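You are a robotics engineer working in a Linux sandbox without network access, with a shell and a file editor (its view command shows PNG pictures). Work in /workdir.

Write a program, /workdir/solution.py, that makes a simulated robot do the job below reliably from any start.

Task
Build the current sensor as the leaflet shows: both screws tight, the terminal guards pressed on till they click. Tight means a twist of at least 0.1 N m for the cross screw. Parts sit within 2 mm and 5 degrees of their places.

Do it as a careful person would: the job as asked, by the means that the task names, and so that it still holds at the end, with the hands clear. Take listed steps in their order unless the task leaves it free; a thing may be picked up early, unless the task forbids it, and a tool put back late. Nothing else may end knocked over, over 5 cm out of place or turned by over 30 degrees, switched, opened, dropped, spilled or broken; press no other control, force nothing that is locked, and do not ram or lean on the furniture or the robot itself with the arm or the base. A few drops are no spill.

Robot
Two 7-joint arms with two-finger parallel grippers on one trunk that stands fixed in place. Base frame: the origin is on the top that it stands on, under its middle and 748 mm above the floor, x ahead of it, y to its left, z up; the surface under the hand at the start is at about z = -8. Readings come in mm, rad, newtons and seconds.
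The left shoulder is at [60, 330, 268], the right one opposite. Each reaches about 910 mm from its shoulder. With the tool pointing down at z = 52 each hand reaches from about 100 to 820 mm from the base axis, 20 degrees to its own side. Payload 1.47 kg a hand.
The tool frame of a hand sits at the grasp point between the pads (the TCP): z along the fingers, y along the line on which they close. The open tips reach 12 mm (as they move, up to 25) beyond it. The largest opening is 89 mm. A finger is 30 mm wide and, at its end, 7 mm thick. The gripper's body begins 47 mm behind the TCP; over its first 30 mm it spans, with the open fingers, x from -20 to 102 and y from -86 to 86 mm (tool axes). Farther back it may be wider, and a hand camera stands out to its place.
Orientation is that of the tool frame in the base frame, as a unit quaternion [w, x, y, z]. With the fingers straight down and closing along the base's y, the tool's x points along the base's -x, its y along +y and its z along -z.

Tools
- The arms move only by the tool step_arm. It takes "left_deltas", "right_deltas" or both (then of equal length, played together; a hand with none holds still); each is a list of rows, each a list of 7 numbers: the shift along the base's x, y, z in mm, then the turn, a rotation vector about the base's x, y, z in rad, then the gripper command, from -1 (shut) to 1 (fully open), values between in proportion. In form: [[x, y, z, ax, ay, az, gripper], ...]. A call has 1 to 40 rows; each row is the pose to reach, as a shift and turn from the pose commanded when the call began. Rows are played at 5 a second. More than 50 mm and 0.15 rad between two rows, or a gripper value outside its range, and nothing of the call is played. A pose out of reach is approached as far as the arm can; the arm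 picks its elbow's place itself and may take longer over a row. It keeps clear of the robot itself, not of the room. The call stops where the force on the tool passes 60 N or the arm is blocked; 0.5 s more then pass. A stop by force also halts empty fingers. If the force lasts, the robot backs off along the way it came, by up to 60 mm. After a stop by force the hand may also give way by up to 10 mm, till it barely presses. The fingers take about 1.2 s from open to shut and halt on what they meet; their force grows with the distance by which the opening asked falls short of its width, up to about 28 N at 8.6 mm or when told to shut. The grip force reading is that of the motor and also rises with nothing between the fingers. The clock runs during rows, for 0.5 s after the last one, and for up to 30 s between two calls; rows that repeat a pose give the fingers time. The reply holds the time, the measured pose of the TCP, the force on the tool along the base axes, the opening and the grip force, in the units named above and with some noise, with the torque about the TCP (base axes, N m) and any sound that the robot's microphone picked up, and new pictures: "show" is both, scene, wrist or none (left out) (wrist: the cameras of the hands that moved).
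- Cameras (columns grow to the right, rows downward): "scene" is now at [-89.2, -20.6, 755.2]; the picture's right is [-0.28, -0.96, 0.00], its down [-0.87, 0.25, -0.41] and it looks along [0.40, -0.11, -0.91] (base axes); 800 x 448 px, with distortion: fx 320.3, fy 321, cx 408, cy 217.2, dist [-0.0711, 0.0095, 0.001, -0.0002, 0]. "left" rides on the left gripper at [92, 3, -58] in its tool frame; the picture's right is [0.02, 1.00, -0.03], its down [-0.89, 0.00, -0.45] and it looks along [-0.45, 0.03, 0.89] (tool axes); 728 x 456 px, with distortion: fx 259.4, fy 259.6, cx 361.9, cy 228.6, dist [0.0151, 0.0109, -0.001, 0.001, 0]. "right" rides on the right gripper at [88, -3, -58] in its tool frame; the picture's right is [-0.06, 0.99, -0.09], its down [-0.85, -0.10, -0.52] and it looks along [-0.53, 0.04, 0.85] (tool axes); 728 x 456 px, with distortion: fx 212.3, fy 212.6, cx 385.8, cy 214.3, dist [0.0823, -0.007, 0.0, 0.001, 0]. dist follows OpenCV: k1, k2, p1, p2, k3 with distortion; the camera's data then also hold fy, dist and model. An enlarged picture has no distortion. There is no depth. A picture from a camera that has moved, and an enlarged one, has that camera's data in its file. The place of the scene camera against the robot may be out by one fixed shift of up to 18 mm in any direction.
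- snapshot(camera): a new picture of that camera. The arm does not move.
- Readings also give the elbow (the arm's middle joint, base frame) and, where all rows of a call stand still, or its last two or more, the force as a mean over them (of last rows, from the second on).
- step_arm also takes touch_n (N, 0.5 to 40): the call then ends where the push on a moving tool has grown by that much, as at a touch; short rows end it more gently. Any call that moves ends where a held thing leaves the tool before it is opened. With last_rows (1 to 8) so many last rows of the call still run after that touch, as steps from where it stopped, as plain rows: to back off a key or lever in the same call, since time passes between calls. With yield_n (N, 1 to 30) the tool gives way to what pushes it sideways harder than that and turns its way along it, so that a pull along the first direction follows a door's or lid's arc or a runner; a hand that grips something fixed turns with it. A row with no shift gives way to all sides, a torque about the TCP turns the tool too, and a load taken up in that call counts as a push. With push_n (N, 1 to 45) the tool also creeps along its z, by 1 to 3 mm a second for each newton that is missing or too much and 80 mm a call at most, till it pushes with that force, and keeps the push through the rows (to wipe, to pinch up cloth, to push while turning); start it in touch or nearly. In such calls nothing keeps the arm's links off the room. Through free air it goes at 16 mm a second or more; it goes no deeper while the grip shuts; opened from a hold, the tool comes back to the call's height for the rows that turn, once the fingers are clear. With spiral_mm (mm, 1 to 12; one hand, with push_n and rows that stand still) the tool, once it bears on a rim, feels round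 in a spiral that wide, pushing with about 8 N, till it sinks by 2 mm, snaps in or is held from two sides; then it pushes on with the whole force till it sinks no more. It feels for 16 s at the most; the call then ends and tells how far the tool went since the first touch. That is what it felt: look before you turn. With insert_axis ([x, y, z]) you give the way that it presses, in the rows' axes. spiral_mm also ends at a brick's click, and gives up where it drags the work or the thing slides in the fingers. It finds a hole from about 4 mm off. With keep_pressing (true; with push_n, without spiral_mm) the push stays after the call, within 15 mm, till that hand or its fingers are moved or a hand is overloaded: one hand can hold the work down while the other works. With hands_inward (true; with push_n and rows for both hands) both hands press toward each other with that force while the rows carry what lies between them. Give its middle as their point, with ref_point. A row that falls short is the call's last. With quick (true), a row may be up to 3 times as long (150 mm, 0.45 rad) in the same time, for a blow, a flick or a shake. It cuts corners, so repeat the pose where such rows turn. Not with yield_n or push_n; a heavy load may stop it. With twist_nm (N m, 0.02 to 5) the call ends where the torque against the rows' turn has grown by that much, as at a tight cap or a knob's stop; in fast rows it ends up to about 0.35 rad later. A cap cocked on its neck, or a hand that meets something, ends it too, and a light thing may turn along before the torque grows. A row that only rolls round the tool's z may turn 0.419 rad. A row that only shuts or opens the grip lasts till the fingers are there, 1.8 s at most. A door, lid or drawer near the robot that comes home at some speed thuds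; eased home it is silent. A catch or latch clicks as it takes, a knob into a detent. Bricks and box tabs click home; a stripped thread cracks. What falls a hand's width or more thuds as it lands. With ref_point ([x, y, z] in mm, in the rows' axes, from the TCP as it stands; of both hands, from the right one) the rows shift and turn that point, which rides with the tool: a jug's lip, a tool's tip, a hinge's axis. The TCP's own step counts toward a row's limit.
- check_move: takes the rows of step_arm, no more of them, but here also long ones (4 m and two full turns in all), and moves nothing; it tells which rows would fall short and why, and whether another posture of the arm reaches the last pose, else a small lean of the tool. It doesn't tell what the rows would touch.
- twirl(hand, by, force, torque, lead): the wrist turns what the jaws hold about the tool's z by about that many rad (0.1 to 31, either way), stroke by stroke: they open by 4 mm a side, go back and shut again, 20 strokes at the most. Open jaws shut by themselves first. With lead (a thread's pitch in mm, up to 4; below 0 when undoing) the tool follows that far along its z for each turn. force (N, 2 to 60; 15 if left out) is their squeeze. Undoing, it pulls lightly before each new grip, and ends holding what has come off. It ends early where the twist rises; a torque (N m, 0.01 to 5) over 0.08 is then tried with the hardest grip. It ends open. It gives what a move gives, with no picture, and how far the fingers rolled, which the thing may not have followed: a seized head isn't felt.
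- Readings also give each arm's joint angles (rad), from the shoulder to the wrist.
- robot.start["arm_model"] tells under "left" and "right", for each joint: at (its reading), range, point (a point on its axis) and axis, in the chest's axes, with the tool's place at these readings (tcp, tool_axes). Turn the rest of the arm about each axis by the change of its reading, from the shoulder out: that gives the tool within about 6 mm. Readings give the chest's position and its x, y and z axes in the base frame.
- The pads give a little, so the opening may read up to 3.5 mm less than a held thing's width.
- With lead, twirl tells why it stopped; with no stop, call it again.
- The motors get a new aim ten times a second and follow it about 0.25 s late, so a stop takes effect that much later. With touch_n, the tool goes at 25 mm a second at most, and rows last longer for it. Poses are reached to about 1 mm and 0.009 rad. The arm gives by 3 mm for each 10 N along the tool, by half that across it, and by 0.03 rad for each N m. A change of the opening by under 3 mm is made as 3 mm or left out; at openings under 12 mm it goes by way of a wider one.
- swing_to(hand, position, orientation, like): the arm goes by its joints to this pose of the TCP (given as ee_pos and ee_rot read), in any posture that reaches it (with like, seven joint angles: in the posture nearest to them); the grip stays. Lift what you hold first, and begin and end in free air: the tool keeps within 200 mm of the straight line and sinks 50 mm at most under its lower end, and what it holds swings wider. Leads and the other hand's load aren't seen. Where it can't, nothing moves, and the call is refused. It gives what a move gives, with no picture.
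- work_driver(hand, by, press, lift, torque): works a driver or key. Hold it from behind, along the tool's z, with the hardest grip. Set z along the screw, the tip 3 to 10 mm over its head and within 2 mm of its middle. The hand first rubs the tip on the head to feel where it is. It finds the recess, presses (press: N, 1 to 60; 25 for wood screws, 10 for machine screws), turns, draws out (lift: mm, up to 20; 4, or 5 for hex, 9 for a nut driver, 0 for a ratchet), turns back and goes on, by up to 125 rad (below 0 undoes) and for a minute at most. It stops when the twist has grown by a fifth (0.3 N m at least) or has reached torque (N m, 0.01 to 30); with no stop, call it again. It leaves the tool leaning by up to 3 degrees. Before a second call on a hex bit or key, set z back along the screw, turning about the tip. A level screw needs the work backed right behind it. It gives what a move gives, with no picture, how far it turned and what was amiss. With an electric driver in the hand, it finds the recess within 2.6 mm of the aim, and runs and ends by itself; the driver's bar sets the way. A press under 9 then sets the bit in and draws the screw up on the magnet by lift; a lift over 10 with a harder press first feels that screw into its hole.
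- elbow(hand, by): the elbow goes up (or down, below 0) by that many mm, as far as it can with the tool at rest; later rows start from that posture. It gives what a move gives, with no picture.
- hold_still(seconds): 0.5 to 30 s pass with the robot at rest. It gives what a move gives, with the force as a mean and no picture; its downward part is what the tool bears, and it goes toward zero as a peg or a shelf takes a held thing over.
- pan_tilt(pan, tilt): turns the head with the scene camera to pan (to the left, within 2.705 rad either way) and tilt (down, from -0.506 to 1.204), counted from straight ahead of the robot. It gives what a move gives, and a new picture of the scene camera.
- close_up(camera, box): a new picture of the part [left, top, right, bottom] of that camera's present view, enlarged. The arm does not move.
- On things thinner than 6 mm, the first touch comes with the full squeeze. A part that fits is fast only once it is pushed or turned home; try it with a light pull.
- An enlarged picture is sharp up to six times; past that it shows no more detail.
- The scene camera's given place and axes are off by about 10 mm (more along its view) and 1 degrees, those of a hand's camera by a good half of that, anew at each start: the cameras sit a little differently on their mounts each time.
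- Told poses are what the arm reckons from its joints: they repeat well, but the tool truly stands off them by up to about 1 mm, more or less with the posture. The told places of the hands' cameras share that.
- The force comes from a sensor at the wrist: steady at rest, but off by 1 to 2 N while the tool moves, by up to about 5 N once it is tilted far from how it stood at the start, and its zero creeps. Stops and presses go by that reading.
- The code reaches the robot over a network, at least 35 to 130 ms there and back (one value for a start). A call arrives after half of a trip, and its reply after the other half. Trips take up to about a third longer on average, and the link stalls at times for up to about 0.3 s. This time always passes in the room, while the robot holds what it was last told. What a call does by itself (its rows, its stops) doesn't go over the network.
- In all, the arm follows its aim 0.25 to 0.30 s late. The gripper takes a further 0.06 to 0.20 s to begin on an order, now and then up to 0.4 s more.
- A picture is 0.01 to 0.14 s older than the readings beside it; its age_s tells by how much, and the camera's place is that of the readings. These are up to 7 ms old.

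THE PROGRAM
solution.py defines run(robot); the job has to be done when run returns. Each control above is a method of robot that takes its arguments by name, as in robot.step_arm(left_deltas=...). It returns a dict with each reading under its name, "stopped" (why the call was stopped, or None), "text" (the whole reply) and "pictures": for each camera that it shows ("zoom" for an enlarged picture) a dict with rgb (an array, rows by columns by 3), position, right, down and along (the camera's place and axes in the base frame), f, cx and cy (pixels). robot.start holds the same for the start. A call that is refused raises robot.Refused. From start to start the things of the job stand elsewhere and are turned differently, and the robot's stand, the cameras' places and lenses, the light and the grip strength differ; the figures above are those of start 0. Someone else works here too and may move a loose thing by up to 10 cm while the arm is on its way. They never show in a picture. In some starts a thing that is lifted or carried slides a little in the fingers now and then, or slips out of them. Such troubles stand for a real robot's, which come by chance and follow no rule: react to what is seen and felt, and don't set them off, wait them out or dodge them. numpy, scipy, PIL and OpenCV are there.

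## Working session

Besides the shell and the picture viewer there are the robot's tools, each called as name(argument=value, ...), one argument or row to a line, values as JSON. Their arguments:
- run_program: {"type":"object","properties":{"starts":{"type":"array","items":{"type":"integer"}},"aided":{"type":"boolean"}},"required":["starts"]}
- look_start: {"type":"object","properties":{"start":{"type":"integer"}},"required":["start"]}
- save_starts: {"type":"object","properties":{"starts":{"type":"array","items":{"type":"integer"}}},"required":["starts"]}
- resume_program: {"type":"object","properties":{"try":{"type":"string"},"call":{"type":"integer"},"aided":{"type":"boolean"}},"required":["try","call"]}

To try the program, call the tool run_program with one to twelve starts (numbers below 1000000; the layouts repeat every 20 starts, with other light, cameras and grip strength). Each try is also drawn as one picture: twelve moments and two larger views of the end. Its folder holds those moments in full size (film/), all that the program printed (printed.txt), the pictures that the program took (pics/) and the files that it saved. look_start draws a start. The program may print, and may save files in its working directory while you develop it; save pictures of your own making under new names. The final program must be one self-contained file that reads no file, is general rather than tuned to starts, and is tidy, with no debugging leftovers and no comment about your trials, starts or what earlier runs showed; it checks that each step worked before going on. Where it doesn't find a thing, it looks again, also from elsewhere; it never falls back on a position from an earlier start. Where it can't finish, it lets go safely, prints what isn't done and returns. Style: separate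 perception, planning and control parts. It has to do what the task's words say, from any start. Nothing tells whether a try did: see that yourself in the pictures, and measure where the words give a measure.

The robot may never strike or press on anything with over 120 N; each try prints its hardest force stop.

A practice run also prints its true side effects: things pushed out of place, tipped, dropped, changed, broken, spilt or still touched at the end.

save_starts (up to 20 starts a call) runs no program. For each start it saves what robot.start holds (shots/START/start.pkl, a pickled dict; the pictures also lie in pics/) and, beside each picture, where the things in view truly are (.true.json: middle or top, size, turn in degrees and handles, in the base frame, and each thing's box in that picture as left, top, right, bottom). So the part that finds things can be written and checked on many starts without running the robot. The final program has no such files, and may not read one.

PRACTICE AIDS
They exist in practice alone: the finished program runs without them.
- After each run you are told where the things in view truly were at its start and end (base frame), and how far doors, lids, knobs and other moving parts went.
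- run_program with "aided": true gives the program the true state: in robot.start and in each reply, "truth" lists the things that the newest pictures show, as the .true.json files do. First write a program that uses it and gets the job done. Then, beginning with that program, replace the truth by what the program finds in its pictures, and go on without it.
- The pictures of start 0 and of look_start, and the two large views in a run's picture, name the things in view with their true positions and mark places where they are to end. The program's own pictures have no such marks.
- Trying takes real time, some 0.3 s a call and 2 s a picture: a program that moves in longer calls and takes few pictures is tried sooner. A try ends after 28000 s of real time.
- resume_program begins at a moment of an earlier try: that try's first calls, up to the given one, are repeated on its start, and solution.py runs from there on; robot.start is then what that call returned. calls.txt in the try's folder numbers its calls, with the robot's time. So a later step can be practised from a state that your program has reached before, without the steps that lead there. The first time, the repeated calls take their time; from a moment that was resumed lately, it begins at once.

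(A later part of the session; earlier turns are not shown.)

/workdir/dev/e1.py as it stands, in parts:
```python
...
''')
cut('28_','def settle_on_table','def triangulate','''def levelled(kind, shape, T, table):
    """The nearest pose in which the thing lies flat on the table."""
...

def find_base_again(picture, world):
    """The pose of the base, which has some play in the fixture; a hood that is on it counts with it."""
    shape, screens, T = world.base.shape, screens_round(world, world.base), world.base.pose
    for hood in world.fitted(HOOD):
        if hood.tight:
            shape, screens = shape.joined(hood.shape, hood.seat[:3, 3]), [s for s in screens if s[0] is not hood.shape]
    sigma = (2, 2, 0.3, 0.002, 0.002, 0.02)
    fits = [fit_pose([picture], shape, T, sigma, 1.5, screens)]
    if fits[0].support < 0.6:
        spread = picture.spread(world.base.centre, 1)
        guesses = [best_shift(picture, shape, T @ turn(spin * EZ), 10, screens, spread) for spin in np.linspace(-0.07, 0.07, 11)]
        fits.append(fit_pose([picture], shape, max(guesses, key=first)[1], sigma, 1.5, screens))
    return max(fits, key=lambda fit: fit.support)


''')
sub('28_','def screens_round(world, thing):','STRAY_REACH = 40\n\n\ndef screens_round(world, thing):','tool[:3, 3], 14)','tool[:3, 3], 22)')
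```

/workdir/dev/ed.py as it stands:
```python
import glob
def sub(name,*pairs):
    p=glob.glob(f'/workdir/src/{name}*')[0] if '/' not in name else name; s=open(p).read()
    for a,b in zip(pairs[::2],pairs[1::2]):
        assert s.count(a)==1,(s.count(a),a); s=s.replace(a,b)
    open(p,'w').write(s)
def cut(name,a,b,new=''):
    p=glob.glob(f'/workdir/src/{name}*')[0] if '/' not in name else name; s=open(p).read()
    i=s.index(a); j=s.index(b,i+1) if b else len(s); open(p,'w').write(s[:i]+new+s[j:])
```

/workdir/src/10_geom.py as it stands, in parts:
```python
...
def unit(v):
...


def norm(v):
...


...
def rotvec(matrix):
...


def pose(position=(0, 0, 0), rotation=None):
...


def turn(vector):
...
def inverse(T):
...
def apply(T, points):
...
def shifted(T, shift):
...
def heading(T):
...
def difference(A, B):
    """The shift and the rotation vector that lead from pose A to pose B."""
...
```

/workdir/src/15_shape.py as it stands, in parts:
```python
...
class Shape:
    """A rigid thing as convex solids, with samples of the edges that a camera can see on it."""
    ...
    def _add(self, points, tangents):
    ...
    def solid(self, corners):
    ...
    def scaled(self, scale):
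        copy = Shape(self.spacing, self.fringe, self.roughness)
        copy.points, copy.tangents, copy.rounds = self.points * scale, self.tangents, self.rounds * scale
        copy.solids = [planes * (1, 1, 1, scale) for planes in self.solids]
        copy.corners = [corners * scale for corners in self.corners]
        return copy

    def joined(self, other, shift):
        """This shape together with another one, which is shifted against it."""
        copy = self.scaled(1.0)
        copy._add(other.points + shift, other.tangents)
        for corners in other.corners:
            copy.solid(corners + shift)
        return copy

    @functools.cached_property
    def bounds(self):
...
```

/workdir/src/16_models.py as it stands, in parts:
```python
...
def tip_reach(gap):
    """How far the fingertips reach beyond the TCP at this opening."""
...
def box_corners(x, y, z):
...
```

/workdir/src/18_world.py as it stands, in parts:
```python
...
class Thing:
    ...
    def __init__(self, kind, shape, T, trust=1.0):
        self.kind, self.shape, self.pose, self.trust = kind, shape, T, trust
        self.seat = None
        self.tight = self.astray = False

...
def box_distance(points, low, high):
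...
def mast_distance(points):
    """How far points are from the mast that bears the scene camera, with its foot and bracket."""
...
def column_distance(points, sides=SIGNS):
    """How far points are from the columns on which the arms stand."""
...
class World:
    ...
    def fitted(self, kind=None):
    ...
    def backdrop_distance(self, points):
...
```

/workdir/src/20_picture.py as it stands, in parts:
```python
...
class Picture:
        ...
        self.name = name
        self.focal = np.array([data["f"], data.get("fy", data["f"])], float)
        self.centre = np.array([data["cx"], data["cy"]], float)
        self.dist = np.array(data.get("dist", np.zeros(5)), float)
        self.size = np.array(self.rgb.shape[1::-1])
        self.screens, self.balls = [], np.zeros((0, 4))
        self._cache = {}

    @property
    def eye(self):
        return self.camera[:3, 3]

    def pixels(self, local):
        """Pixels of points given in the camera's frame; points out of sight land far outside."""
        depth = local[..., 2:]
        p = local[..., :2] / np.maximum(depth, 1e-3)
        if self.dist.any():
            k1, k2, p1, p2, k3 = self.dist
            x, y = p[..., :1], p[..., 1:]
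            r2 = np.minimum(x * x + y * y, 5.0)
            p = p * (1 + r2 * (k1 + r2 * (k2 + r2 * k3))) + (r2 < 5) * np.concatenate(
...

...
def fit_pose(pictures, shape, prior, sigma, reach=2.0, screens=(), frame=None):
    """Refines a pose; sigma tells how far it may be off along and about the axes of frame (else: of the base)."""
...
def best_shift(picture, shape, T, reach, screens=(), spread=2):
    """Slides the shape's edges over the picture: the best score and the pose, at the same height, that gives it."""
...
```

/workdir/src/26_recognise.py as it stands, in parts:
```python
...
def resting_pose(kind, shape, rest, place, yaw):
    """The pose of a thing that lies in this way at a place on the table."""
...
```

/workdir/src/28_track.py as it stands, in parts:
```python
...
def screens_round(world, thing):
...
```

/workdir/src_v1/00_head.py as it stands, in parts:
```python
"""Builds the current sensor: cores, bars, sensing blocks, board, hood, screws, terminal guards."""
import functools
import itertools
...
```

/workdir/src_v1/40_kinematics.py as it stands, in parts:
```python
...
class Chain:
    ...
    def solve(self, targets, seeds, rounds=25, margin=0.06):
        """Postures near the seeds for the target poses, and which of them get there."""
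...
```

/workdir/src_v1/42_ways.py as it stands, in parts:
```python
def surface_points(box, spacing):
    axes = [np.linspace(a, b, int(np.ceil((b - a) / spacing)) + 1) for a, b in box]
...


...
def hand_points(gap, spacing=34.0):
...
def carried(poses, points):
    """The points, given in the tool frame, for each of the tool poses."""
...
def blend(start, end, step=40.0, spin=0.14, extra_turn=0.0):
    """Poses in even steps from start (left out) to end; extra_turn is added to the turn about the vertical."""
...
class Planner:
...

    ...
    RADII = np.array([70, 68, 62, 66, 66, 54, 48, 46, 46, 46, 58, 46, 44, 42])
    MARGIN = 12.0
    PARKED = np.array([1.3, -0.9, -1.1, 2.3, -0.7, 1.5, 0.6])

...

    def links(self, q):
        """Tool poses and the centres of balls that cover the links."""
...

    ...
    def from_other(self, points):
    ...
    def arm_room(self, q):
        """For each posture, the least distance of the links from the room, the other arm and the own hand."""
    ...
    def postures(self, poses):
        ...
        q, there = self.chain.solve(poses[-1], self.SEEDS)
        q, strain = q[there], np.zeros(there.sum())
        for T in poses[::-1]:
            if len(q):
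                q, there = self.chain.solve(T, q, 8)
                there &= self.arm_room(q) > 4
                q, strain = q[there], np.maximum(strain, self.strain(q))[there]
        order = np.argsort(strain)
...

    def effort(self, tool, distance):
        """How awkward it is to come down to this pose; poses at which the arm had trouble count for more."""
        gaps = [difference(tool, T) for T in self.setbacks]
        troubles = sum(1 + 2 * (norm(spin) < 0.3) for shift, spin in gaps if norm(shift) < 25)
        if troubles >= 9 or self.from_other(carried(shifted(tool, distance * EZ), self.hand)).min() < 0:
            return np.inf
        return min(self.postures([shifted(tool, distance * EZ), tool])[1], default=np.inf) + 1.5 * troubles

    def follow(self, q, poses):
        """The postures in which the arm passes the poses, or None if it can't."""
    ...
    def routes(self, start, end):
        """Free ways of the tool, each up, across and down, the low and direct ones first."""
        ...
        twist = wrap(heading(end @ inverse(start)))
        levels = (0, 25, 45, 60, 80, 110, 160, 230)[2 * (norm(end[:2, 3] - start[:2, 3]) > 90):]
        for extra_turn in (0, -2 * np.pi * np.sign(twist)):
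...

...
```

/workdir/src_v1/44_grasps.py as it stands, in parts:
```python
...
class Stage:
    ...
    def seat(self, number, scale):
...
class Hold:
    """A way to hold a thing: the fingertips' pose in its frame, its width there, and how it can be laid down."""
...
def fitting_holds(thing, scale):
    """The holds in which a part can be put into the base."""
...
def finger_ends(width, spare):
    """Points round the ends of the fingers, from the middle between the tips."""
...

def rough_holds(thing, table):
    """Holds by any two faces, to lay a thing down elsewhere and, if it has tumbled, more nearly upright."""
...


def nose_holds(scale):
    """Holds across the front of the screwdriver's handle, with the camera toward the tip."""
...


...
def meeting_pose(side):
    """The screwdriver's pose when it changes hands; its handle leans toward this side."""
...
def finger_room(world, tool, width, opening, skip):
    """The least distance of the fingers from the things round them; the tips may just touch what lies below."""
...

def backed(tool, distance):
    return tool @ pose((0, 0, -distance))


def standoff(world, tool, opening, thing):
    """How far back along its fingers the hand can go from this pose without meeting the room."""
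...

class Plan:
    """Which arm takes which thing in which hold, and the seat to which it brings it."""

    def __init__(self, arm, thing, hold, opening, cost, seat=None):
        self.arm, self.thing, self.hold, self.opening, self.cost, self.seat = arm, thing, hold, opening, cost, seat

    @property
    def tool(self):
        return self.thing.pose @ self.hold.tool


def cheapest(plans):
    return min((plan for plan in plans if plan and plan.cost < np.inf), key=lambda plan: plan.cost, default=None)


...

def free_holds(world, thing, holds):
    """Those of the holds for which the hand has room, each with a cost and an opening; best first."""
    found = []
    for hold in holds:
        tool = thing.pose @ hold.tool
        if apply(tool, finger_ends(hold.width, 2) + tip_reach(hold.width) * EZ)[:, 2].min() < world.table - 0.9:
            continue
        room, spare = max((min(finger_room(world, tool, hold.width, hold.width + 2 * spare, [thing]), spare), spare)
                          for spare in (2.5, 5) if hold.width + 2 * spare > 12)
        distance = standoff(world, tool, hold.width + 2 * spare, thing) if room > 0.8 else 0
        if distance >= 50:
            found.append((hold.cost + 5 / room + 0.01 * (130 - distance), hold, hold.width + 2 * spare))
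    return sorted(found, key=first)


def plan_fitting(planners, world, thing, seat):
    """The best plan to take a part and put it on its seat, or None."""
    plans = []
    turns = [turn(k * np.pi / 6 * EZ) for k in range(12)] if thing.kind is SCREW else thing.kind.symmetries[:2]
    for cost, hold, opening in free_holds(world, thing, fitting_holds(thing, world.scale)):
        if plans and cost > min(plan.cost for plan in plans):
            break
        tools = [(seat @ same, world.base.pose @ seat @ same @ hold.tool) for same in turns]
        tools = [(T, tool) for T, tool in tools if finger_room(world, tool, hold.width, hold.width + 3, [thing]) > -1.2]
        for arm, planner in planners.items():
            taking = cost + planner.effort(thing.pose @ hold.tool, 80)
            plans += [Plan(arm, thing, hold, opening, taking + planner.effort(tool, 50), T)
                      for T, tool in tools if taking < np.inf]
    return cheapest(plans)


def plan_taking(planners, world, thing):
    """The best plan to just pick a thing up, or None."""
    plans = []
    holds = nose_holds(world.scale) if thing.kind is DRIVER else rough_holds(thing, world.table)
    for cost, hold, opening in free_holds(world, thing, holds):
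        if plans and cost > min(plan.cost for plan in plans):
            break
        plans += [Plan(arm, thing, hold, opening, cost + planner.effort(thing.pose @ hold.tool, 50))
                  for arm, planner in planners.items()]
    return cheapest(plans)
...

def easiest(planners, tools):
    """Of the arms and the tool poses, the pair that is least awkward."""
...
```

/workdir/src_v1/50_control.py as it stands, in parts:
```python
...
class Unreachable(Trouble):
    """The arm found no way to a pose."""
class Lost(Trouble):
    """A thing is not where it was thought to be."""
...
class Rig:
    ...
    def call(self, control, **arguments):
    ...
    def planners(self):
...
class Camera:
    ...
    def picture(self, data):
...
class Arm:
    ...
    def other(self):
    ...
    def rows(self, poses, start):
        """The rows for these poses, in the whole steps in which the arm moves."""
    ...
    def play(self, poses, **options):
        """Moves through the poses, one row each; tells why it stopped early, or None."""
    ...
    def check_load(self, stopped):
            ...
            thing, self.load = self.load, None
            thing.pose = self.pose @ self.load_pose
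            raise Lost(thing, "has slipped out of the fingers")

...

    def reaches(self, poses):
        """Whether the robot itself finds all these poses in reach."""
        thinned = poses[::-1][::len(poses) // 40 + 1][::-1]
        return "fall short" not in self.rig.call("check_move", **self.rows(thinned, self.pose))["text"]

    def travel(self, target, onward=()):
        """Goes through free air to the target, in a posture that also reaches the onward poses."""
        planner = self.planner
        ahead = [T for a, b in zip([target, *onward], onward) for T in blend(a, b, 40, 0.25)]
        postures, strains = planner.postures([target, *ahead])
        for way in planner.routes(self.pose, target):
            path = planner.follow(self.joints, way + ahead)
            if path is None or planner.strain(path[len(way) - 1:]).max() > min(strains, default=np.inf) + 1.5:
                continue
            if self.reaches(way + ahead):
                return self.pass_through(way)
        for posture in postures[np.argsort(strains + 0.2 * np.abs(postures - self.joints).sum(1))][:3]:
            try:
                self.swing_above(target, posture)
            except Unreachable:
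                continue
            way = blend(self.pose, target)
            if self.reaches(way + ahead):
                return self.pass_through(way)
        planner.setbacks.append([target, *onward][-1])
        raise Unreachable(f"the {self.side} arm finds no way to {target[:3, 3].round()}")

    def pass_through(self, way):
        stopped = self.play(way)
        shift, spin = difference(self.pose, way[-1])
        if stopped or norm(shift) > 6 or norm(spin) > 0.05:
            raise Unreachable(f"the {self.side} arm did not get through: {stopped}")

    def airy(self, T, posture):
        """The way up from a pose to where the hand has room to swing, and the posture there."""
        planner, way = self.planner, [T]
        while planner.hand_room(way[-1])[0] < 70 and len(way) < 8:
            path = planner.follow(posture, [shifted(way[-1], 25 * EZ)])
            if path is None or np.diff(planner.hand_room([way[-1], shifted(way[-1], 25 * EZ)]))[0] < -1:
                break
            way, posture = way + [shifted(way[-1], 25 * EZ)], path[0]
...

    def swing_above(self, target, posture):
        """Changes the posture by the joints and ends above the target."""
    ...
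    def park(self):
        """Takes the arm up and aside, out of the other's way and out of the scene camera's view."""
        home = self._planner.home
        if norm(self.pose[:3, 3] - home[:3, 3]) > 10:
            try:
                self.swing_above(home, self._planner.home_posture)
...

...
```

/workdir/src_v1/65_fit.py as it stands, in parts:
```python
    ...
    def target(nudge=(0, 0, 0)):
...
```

```bash
cd /workdir/dev && cat > e2.py <<'E'
from ed import *
sub('18_','self.tight = self.astray = False','self.astray = self.secured = self.tight = False')
cut('28_','def find_base_again','def triangulate','''def find_base_again(picture, world):
    """The pose of the base, which has some play in the fixture; a hood that sits on it counts with it."""
    base, height = world.base, world.base_home[2, 3]
    shape, screens = base.shape, screens_round(world, base)
    for hood in world.fitted(HOOD):
        if hood.secured:
            shape, screens = shape.joined(hood.shape, hood.seat[:3, 3]), [s for s in screens if s[0] is not hood.shape]

    def refined(T):
        fit = fit_pose([picture], shape, T, (2, 2, 0.3, 0.002, 0.002, 0.02), 1.5, screens)
        if abs(fit.pose[2, 3] - height) < 1.3:
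            return fit
        return fit_pose([picture], shape, shifted(T, (height - T[2, 3]) * EZ), (2, 2, 0, 0, 0, 0.02), 1.5, screens)

    fits = [refined(base.pose)]
    if fits[0].support < 0.62:
        spread = picture.spread(base.centre, 1)
        fits.append(refined(max((best_shift(picture, shape, base.pose @ turn(spin * EZ), 10, screens, spread)
                                 for spin in np.linspace(-0.07, 0.07, 11)), key=first)[1]))
    return max(fits, key=lambda fit: fit.support)


''')
sub('00_','import functools','import copy\nimport functools')
sub('15_','''        copy = Shape(self.spacing, self.fringe, self.roughness)
        copy.points, copy.tangents, copy.rounds = self.points * scale, self.tangents, self.rounds * scale
        copy.solids = [planes * (1, 1, 1, scale) for planes in self.solids]
        copy.corners = [corners * scale for corners in self.corners]
        return copy
''','''        shape = Shape(self.spacing, self.fringe, self.roughness)
        shape.points, shape.tangents, shape.rounds = self.points * scale, self.tangents, self.rounds * scale
        shape.solids = [planes * (1, 1, 1, scale) for planes in self.solids]
        shape.corners = [corners * scale for corners in self.corners]
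        return shape
''','''        copy = self.scaled(1.0)
        copy._add(other.points + shift, other.tangents)
        for corners in other.corners:
            copy.solid(corners + shift)
        return copy
''','''        shape = self.scaled(1.0)
        shape._add(other.points + shift, other.tangents)
        for corners in other.corners:
            shape.solid(corners + shift)
        return shape
''')
sub('42_','''    def links(self, q):''','''    def holding(self, gap, thing=None, T=None):
        """The planner for a hand that is this far open and holds a thing at pose T."""
        planner = copy.copy(self)
        planner.hand, planner.skip = hand_points(round(gap)), (thing,)
        if thing:
            planner.hand = np.vstack([planner.hand, apply(T, surface_points(thing.shape.bounds.T, 15))])
        return planner

    def links(self, q):''',
'''        q, strain = q[there], np.zeros(there.sum())
        for T in poses[::-1]:
            if len(q):
                q, there = self.chain.solve(T, q, 8)
                there &= self.arm_room(q) > 4
''','''        q, strain = q[there], np.zeros(there.sum())
        for T in poses[::-1]:
            if len(q):
                before, (q, there) = q, self.chain.solve(T, q, 8)
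                there &= (self.arm_room(q) > 4) & (np.abs(q - before).max(1) < 1.1)
''',
'''        gaps = [difference(tool, T) for T in self.setbacks]
        troubles = sum(1 + 2 * (norm(spin) < 0.3) for shift, spin in gaps if norm(shift) < 25)
        if troubles >= 9 or self.from_other(carried(shifted(tool, distance * EZ), self.hand)).min() < 0:
            return np.inf
        return min(self.postures([shifted(tool, distance * EZ), tool])[1], default=np.inf) + 1.5 * troubles
''','''        gaps = [(weight, *difference(tool, T)) for weight, T in self.setbacks]
        troubles = sum(weight if norm(spin) < 0.3 else 0.5 for weight, shift, spin in gaps if norm(shift) < 25)
        if troubles >= self.HOPELESS or self.from_other(carried(shifted(tool, distance * EZ), self.hand)).min() < 0:
            return np.inf
        return min(self.postures([shifted(tool, distance * EZ), tool])[1], default=np.inf) + troubles

    def carriage(self, start, end):
        """The easiest way of a load between two tool poses that needs no change of posture: its strain and its poses."""
        ways = [[start, *way[::2], way[-1], end] for way in self.routes(backed(start, LIFT), shifted(end, 35 * EZ))]
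        return min(((min(self.postures(way)[1], default=np.inf) + 0.06 * len(way), way) for way in ways),
                   key=first, default=(np.inf, []))
''','''    MARGIN = 12.0
''','''    MARGIN, HOPELESS = 12.0, 9.0
''','(0, 25, 45, 60, 80, 110, 160, 230)','(0, 25, 36, 48, 60, 72, 85, 110, 160, 230)',
'''def surface_points(box''','''LIFT = 30.0


def backed(tool, distance):
    return tool @ pose((0, 0, -distance))


def surface_points(box''')
cut('44_','def rough_holds','def nose_holds','''def cross_section(thing, across):
    """Points on the face that a pad meets when it comes along this axis."""
    if thing.kind is SCREW:
        return np.array([HEAD_HEIGHT / 3 * EZ])
    middle = thing.shape.bounds.mean(0)
    grid = np.array(box_corners(*(np.arange(low + 1, high, 2) for low, high in thing.shape.bounds.T)))
    face = grid[(grid @ across > (grid @ across).max() - 1) & (thing.shape.distance(grid) < 0)]
    return face - np.outer((face - middle) @ across, across)


def rough_holds(thing, table):
    """Holds by any two faces, to lay a thing down elsewhere and, if it has tumbled, more nearly upright."""
    size, up = np.ptp(thing.shape.bounds, axis=0), thing.pose[2, :3]
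    corners, holds = np.vstack(thing.shape.corners), []
    wanted = max(((thing.kind.rest @ same)[2, :3] for same in thing.kind.symmetries), key=lambda v: v @ up)
    for across in (EY, -EY) if thing.kind is SCREW else AXES:
        width, down = abs(size @ across), unit(across * (across @ up) - up)
        if abs(across @ up) > 0.72 or width > 60:
            continue
        face, along = cross_section(thing, across), np.cross(across, down)
        middle, length = (face.min(0) + face.max(0)) / 2, np.ptp(face @ along)
        tops = [v for v in (wanted, *AXES) if abs(v @ across) < 0.1 and v @ down < 0.4 and (v is wanted or v @ wanted < 0.9)]
        for top, slide, pitch in itertools.product(tops[:1] if thing.kind is SCREW else tops,
                                                   np.linspace(-1, 1, 7 if length > 50 else 3), (0, -0.5, 0.5, 1.05)):
            tips = pose(middle + along * slide * max(length / 2 + 4, 11), np.column_stack([along, across, down]) @ rot(pitch * EY))
            ends = apply(tips, finger_ends(width, 5))
            floors = (up, table - thing.pose[2, 3]), (top, (corners @ top).min())
            deepest = min(7, *(((ends @ v).min() - floor - 0.5) / max(-tips[:3, 2] @ v, 0.1) for v, floor in floors))
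            if not -0.6 < np.arctan2(tips[:3, 0] @ top, -tips[:3, 2] @ top) < 1.15:
                continue
            rest = pose(rotation=np.array([np.cross(across, top), across, top]))
            for less in (0, 4, 8, 12):
                T = tips @ pose((0, 0, deepest - less))
                under_pad = box_distance(apply(inverse(T), face), (-12, -99, -99), (12, 99, -4)) < 2.5
                if under_pad.sum() >= min(len(face), 8):
                    holds.append(Hold(T, width, 1.5 * abs(slide) + abs(pitch) + 5 * (1 - top @ wanted) + 0.3 * less, rest))
    return holds


''')
sub('44_','''def backed(tool, distance):
    return tool @ pose((0, 0, -distance))


''','')
cut('44_','class Plan:','def cheapest','''class Plan:
    """Which arm takes which thing in which hold, the place to which it brings it, and the tool's way there."""

    def __init__(self, arm, thing, hold, opening, cost=0.0, place=None, way=()):
        self.arm, self.thing, self.hold, self.opening = arm, thing, hold, opening
        self.cost, self.place, self.way = cost, place, way

    @property
    def tool(self):
        return self.thing.pose @ self.hold.tool


''')
cut('44_','def free_holds','def easiest','''def free_holds(world, thing, holds):
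    """The best of the holds for which the hand has room, each with a cost and an opening."""
    found = []
    for hold in sorted(holds, key=lambda h: h.cost):
        tool = thing.pose @ hold.tool
        lowest = apply(tool, finger_ends(hold.width, 2) + tip_reach(hold.width) * EZ)[:, 2].min()
        if lowest < world.table - 0.9 or sum(norm(rotvec(inverse(h.tool) @ hold.tool)) < 0.1 for _, h, _ in found) > 2:
            continue
        room, spare = max((min(finger_room(world, tool, hold.width, hold.width + 2 * spare, [thing]), spare), spare)
                          for spare in (2.5, 5) if hold.width + 2 * spare > 12)
        distance = standoff(world, tool, hold.width + 2 * spare, thing) if room > 0.8 else 0
        if distance >= 50:
            found.append((hold.cost + 5 / room + 0.01 * (130 - distance), hold, hold.width + 2 * spare))
    return sorted(found, key=first)


def plan_carrying(planners, world, thing, holds, places):
    """The best plan to take a thing in one of the holds to one of the places(planner, hold), or None."""
    best = Plan(None, thing, None, 0, np.inf)
    for (cost, hold, opening), (arm, planner) in itertools.product(free_holds(world, thing, holds), planners.items()):
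        tool = thing.pose @ hold.tool
        cost += planner.effort(tool, 60) if cost + 3 < best.cost else np.inf
        if cost + 2.5 >= best.cost:
            continue
        loaded = planner.holding(hold.width, thing, inverse(hold.tool))
        goals = sorted(((cost + extra + planner.effort(place @ hold.tool, 50), place)
                        for extra, place in places(planner, hold)), key=first)
        for least, place in goals[:6]:
            if least + 2 < best.cost:
                strain, way = loaded.carriage(tool, place @ hold.tool)
                best = cheapest([best, Plan(arm, thing, hold, opening, least + 0.6 * strain, place, way)]) or best
    return cheapest([best])


def plan_fitting(planners, world, thing, seat):
    """The best plan to take a part and put it on its seat."""
    turns = [turn(k * np.pi / 8 * EZ) for k in range(16)] if thing.kind is SCREW else thing.kind.symmetries[:2]

    def has_room(tool, width):
        over_hood = apply(tool, hand_points(round(width) + 5, 5.0))
        over_hood = over_hood[over_hood[:, 2] > world.base.pose[2, 3] + HOOD_TOP * world.scale]
        return finger_room(world, tool, width, width + 3, [thing]) > -1.2 and all(
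            board.shape.distance(apply(inverse(board.pose), over_hood)).min() > 4 for board in world.fitted(BOARD))

    def seats(_, hold):
        places = [world.base.pose @ seat @ same for same in turns]
        return [(0, place) for place in places if has_room(place @ hold.tool, hold.width)]

    return plan_carrying(planners, world, thing, fitting_holds(thing, world.scale), seats)


def free_places(world, thing, hold):
    """Poses on free patches of the table in which the thing can be laid down from this hold, each with a cost."""
    spots = np.array(box_corners(np.arange(160, 541, 20), np.arange(-460, 461, 20), [world.table + 5]), float)
    others = [box_distance(apply(inverse(t.pose), spots), *t.shape.bounds) for t in world.things if t is not thing]
    tall = np.min([mast_distance(spots), column_distance(spots), world.backdrop_distance(spots)], 0)
    room = np.min([tall - 60, *others], 0) - thing.radius
    costs = np.linalg.norm(spots - thing.centre, axis=1) / 300 + np.abs(spots[:, 0] - 320) / 150 + np.maximum(45 - room, 0) / 6
    rest, places = thing.kind.rest if hold.rest is None else hold.rest, []
    yaw = heading(thing.pose @ hold.tool @ turn(QUARTER * EZ)) - heading(rest @ hold.tool @ turn(QUARTER * EZ))
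    for _ in range(5):
        spot, cost = spots[costs.argmin()], costs.min()
        costs[np.linalg.norm(spots - spot, axis=1) < 90] = np.inf
        for spin in (0, -0.8, 0.8, -1.6, 1.6):
            T = resting_pose(thing.kind, thing.shape, (0, rotvec(rest)), spot - 5 * EZ, yaw + spin)
            if standoff(world, T @ hold.tool, hold.width + 10, thing) >= 50:
                places.append((cost + 0.4 * abs(spin), T))
    return places


def plan_moving(planners, world, thing):
    """The best plan to lay a thing on a free patch of the table."""
    holds = nose_holds(world.scale) if thing.kind is DRIVER else rough_holds(thing, world.table)
    return plan_carrying(planners, world, thing, holds, lambda _, hold: free_places(world, thing, hold))


def plan_handing(planners, world, driver):
    """The best plan to bring the screwdriver to the other hand."""
    return plan_carrying(planners, world, driver, nose_holds(world.scale), lambda planner, _: [(0, meeting_pose(-planner.side))])


def plan_returning(planners, world, driver):
    """The best plan to bring the screwdriver to where it lay at first."""
    return plan_carrying(planners, world, driver, nose_holds(world.scale), lambda *_: [(0, world.homes[DRIVER])])


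''')
cut('50_','''    @property
    def planner(self):''','''    @property
    def lone_planner''','''    @property
    def planner(self):
        """The arm's planner for the present opening and load and for where the other arm is."""
        planner = self._planner.holding(self.gap, self.load, self.load_pose)
        planner.other = self.other.body
        return planner

''')
sub('50_','''            thing.pose = self.pose @ self.load_pose
            raise Lost(thing, "has slipped''','''            thing.pose, thing.astray = self.pose @ self.load_pose, True
            raise Lost(thing, "has slipped''')
cut('50_','    def reaches(self','    def airy','''    def reaches(self, poses):
        """Whether the robot itself finds all these poses in reach."""
        thinned = poses[::-1][::len(poses) // 40 + 1][::-1]
        try:
            return "fall short" not in self.rig.call("check_move", **self.rows(thinned, self.pose))["text"]
        except Unreachable:
            return False

    def travel(self, target, onward=()):
        """Goes through free air to the target, in a posture that also reaches the onward poses."""
        planner = self.planner
        ahead = [T for a, b in zip([target, *onward], onward) for T in blend(a, b, 50, 0.25)]
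        postures, strains = planner.postures([target, *ahead])
        bearable = np.inf if self.load else min(strains, default=np.inf) + 1.5
        paths = [(planner.follow(self.joints, way + ahead), way) for way in planner.routes(self.pose, target)]
        options = [(planner.strain(path[len(way) - 1:]).max(), way) for path, way in paths if path is not None]
        options.sort(key=lambda option: option[0] + 0.05 * len(option[1]))
        for strain, way in options:
            if strain < bearable + 3 * (len(way) < 8) and self.reaches(way + ahead):
                return self.pass_through(way)
        for posture in postures[np.argsort(strains + 0.2 * np.abs(postures - self.joints).sum(1))][:3]:
            try:
                self.swing_above(target, posture)
            except Unreachable:
                continue
            way = blend(self.pose, target)
            if self.reaches(way + ahead):
                return self.pass_through(way)
        planner.setbacks.append((planner.HOPELESS, [*onward, target][0]))
        raise Unreachable(f"the {self.side} arm finds no way to {target[:3, 3].round()}")

    def pass_through(self, way):
        """Plays a planned way; a load is carried gently."""
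        if self.load:
            way = [T for a, b in zip([self.pose, *way], way) for T in blend(a, b, 24, 0.146)]
        stopped = self.play(way)
        shift, spin = difference(self.pose, way[-1])
        if stopped or norm(shift) > 6 or norm(spin) > 0.05:
            self._planner.setbacks.append((3, way[-1]))
            raise Unreachable(f"the {self.side} arm did not get through: {stopped}")

''')
sub('50_','''        home = self._planner.home
        if norm(self.pose[:3, 3] - home[:3, 3]) > 10:
''','''        home = self._planner.home
        if norm(self.pose[:2, 3] - home[:2, 3]) > 10 or self.pose[2, 3] < home[2, 3] - 10:
''','< 70 and len(way) < 8:','< 70 and len(way) < 8 and way[-1][2, 3] < 400:')
E
python3 e2.py
```

```text
(no output)
```

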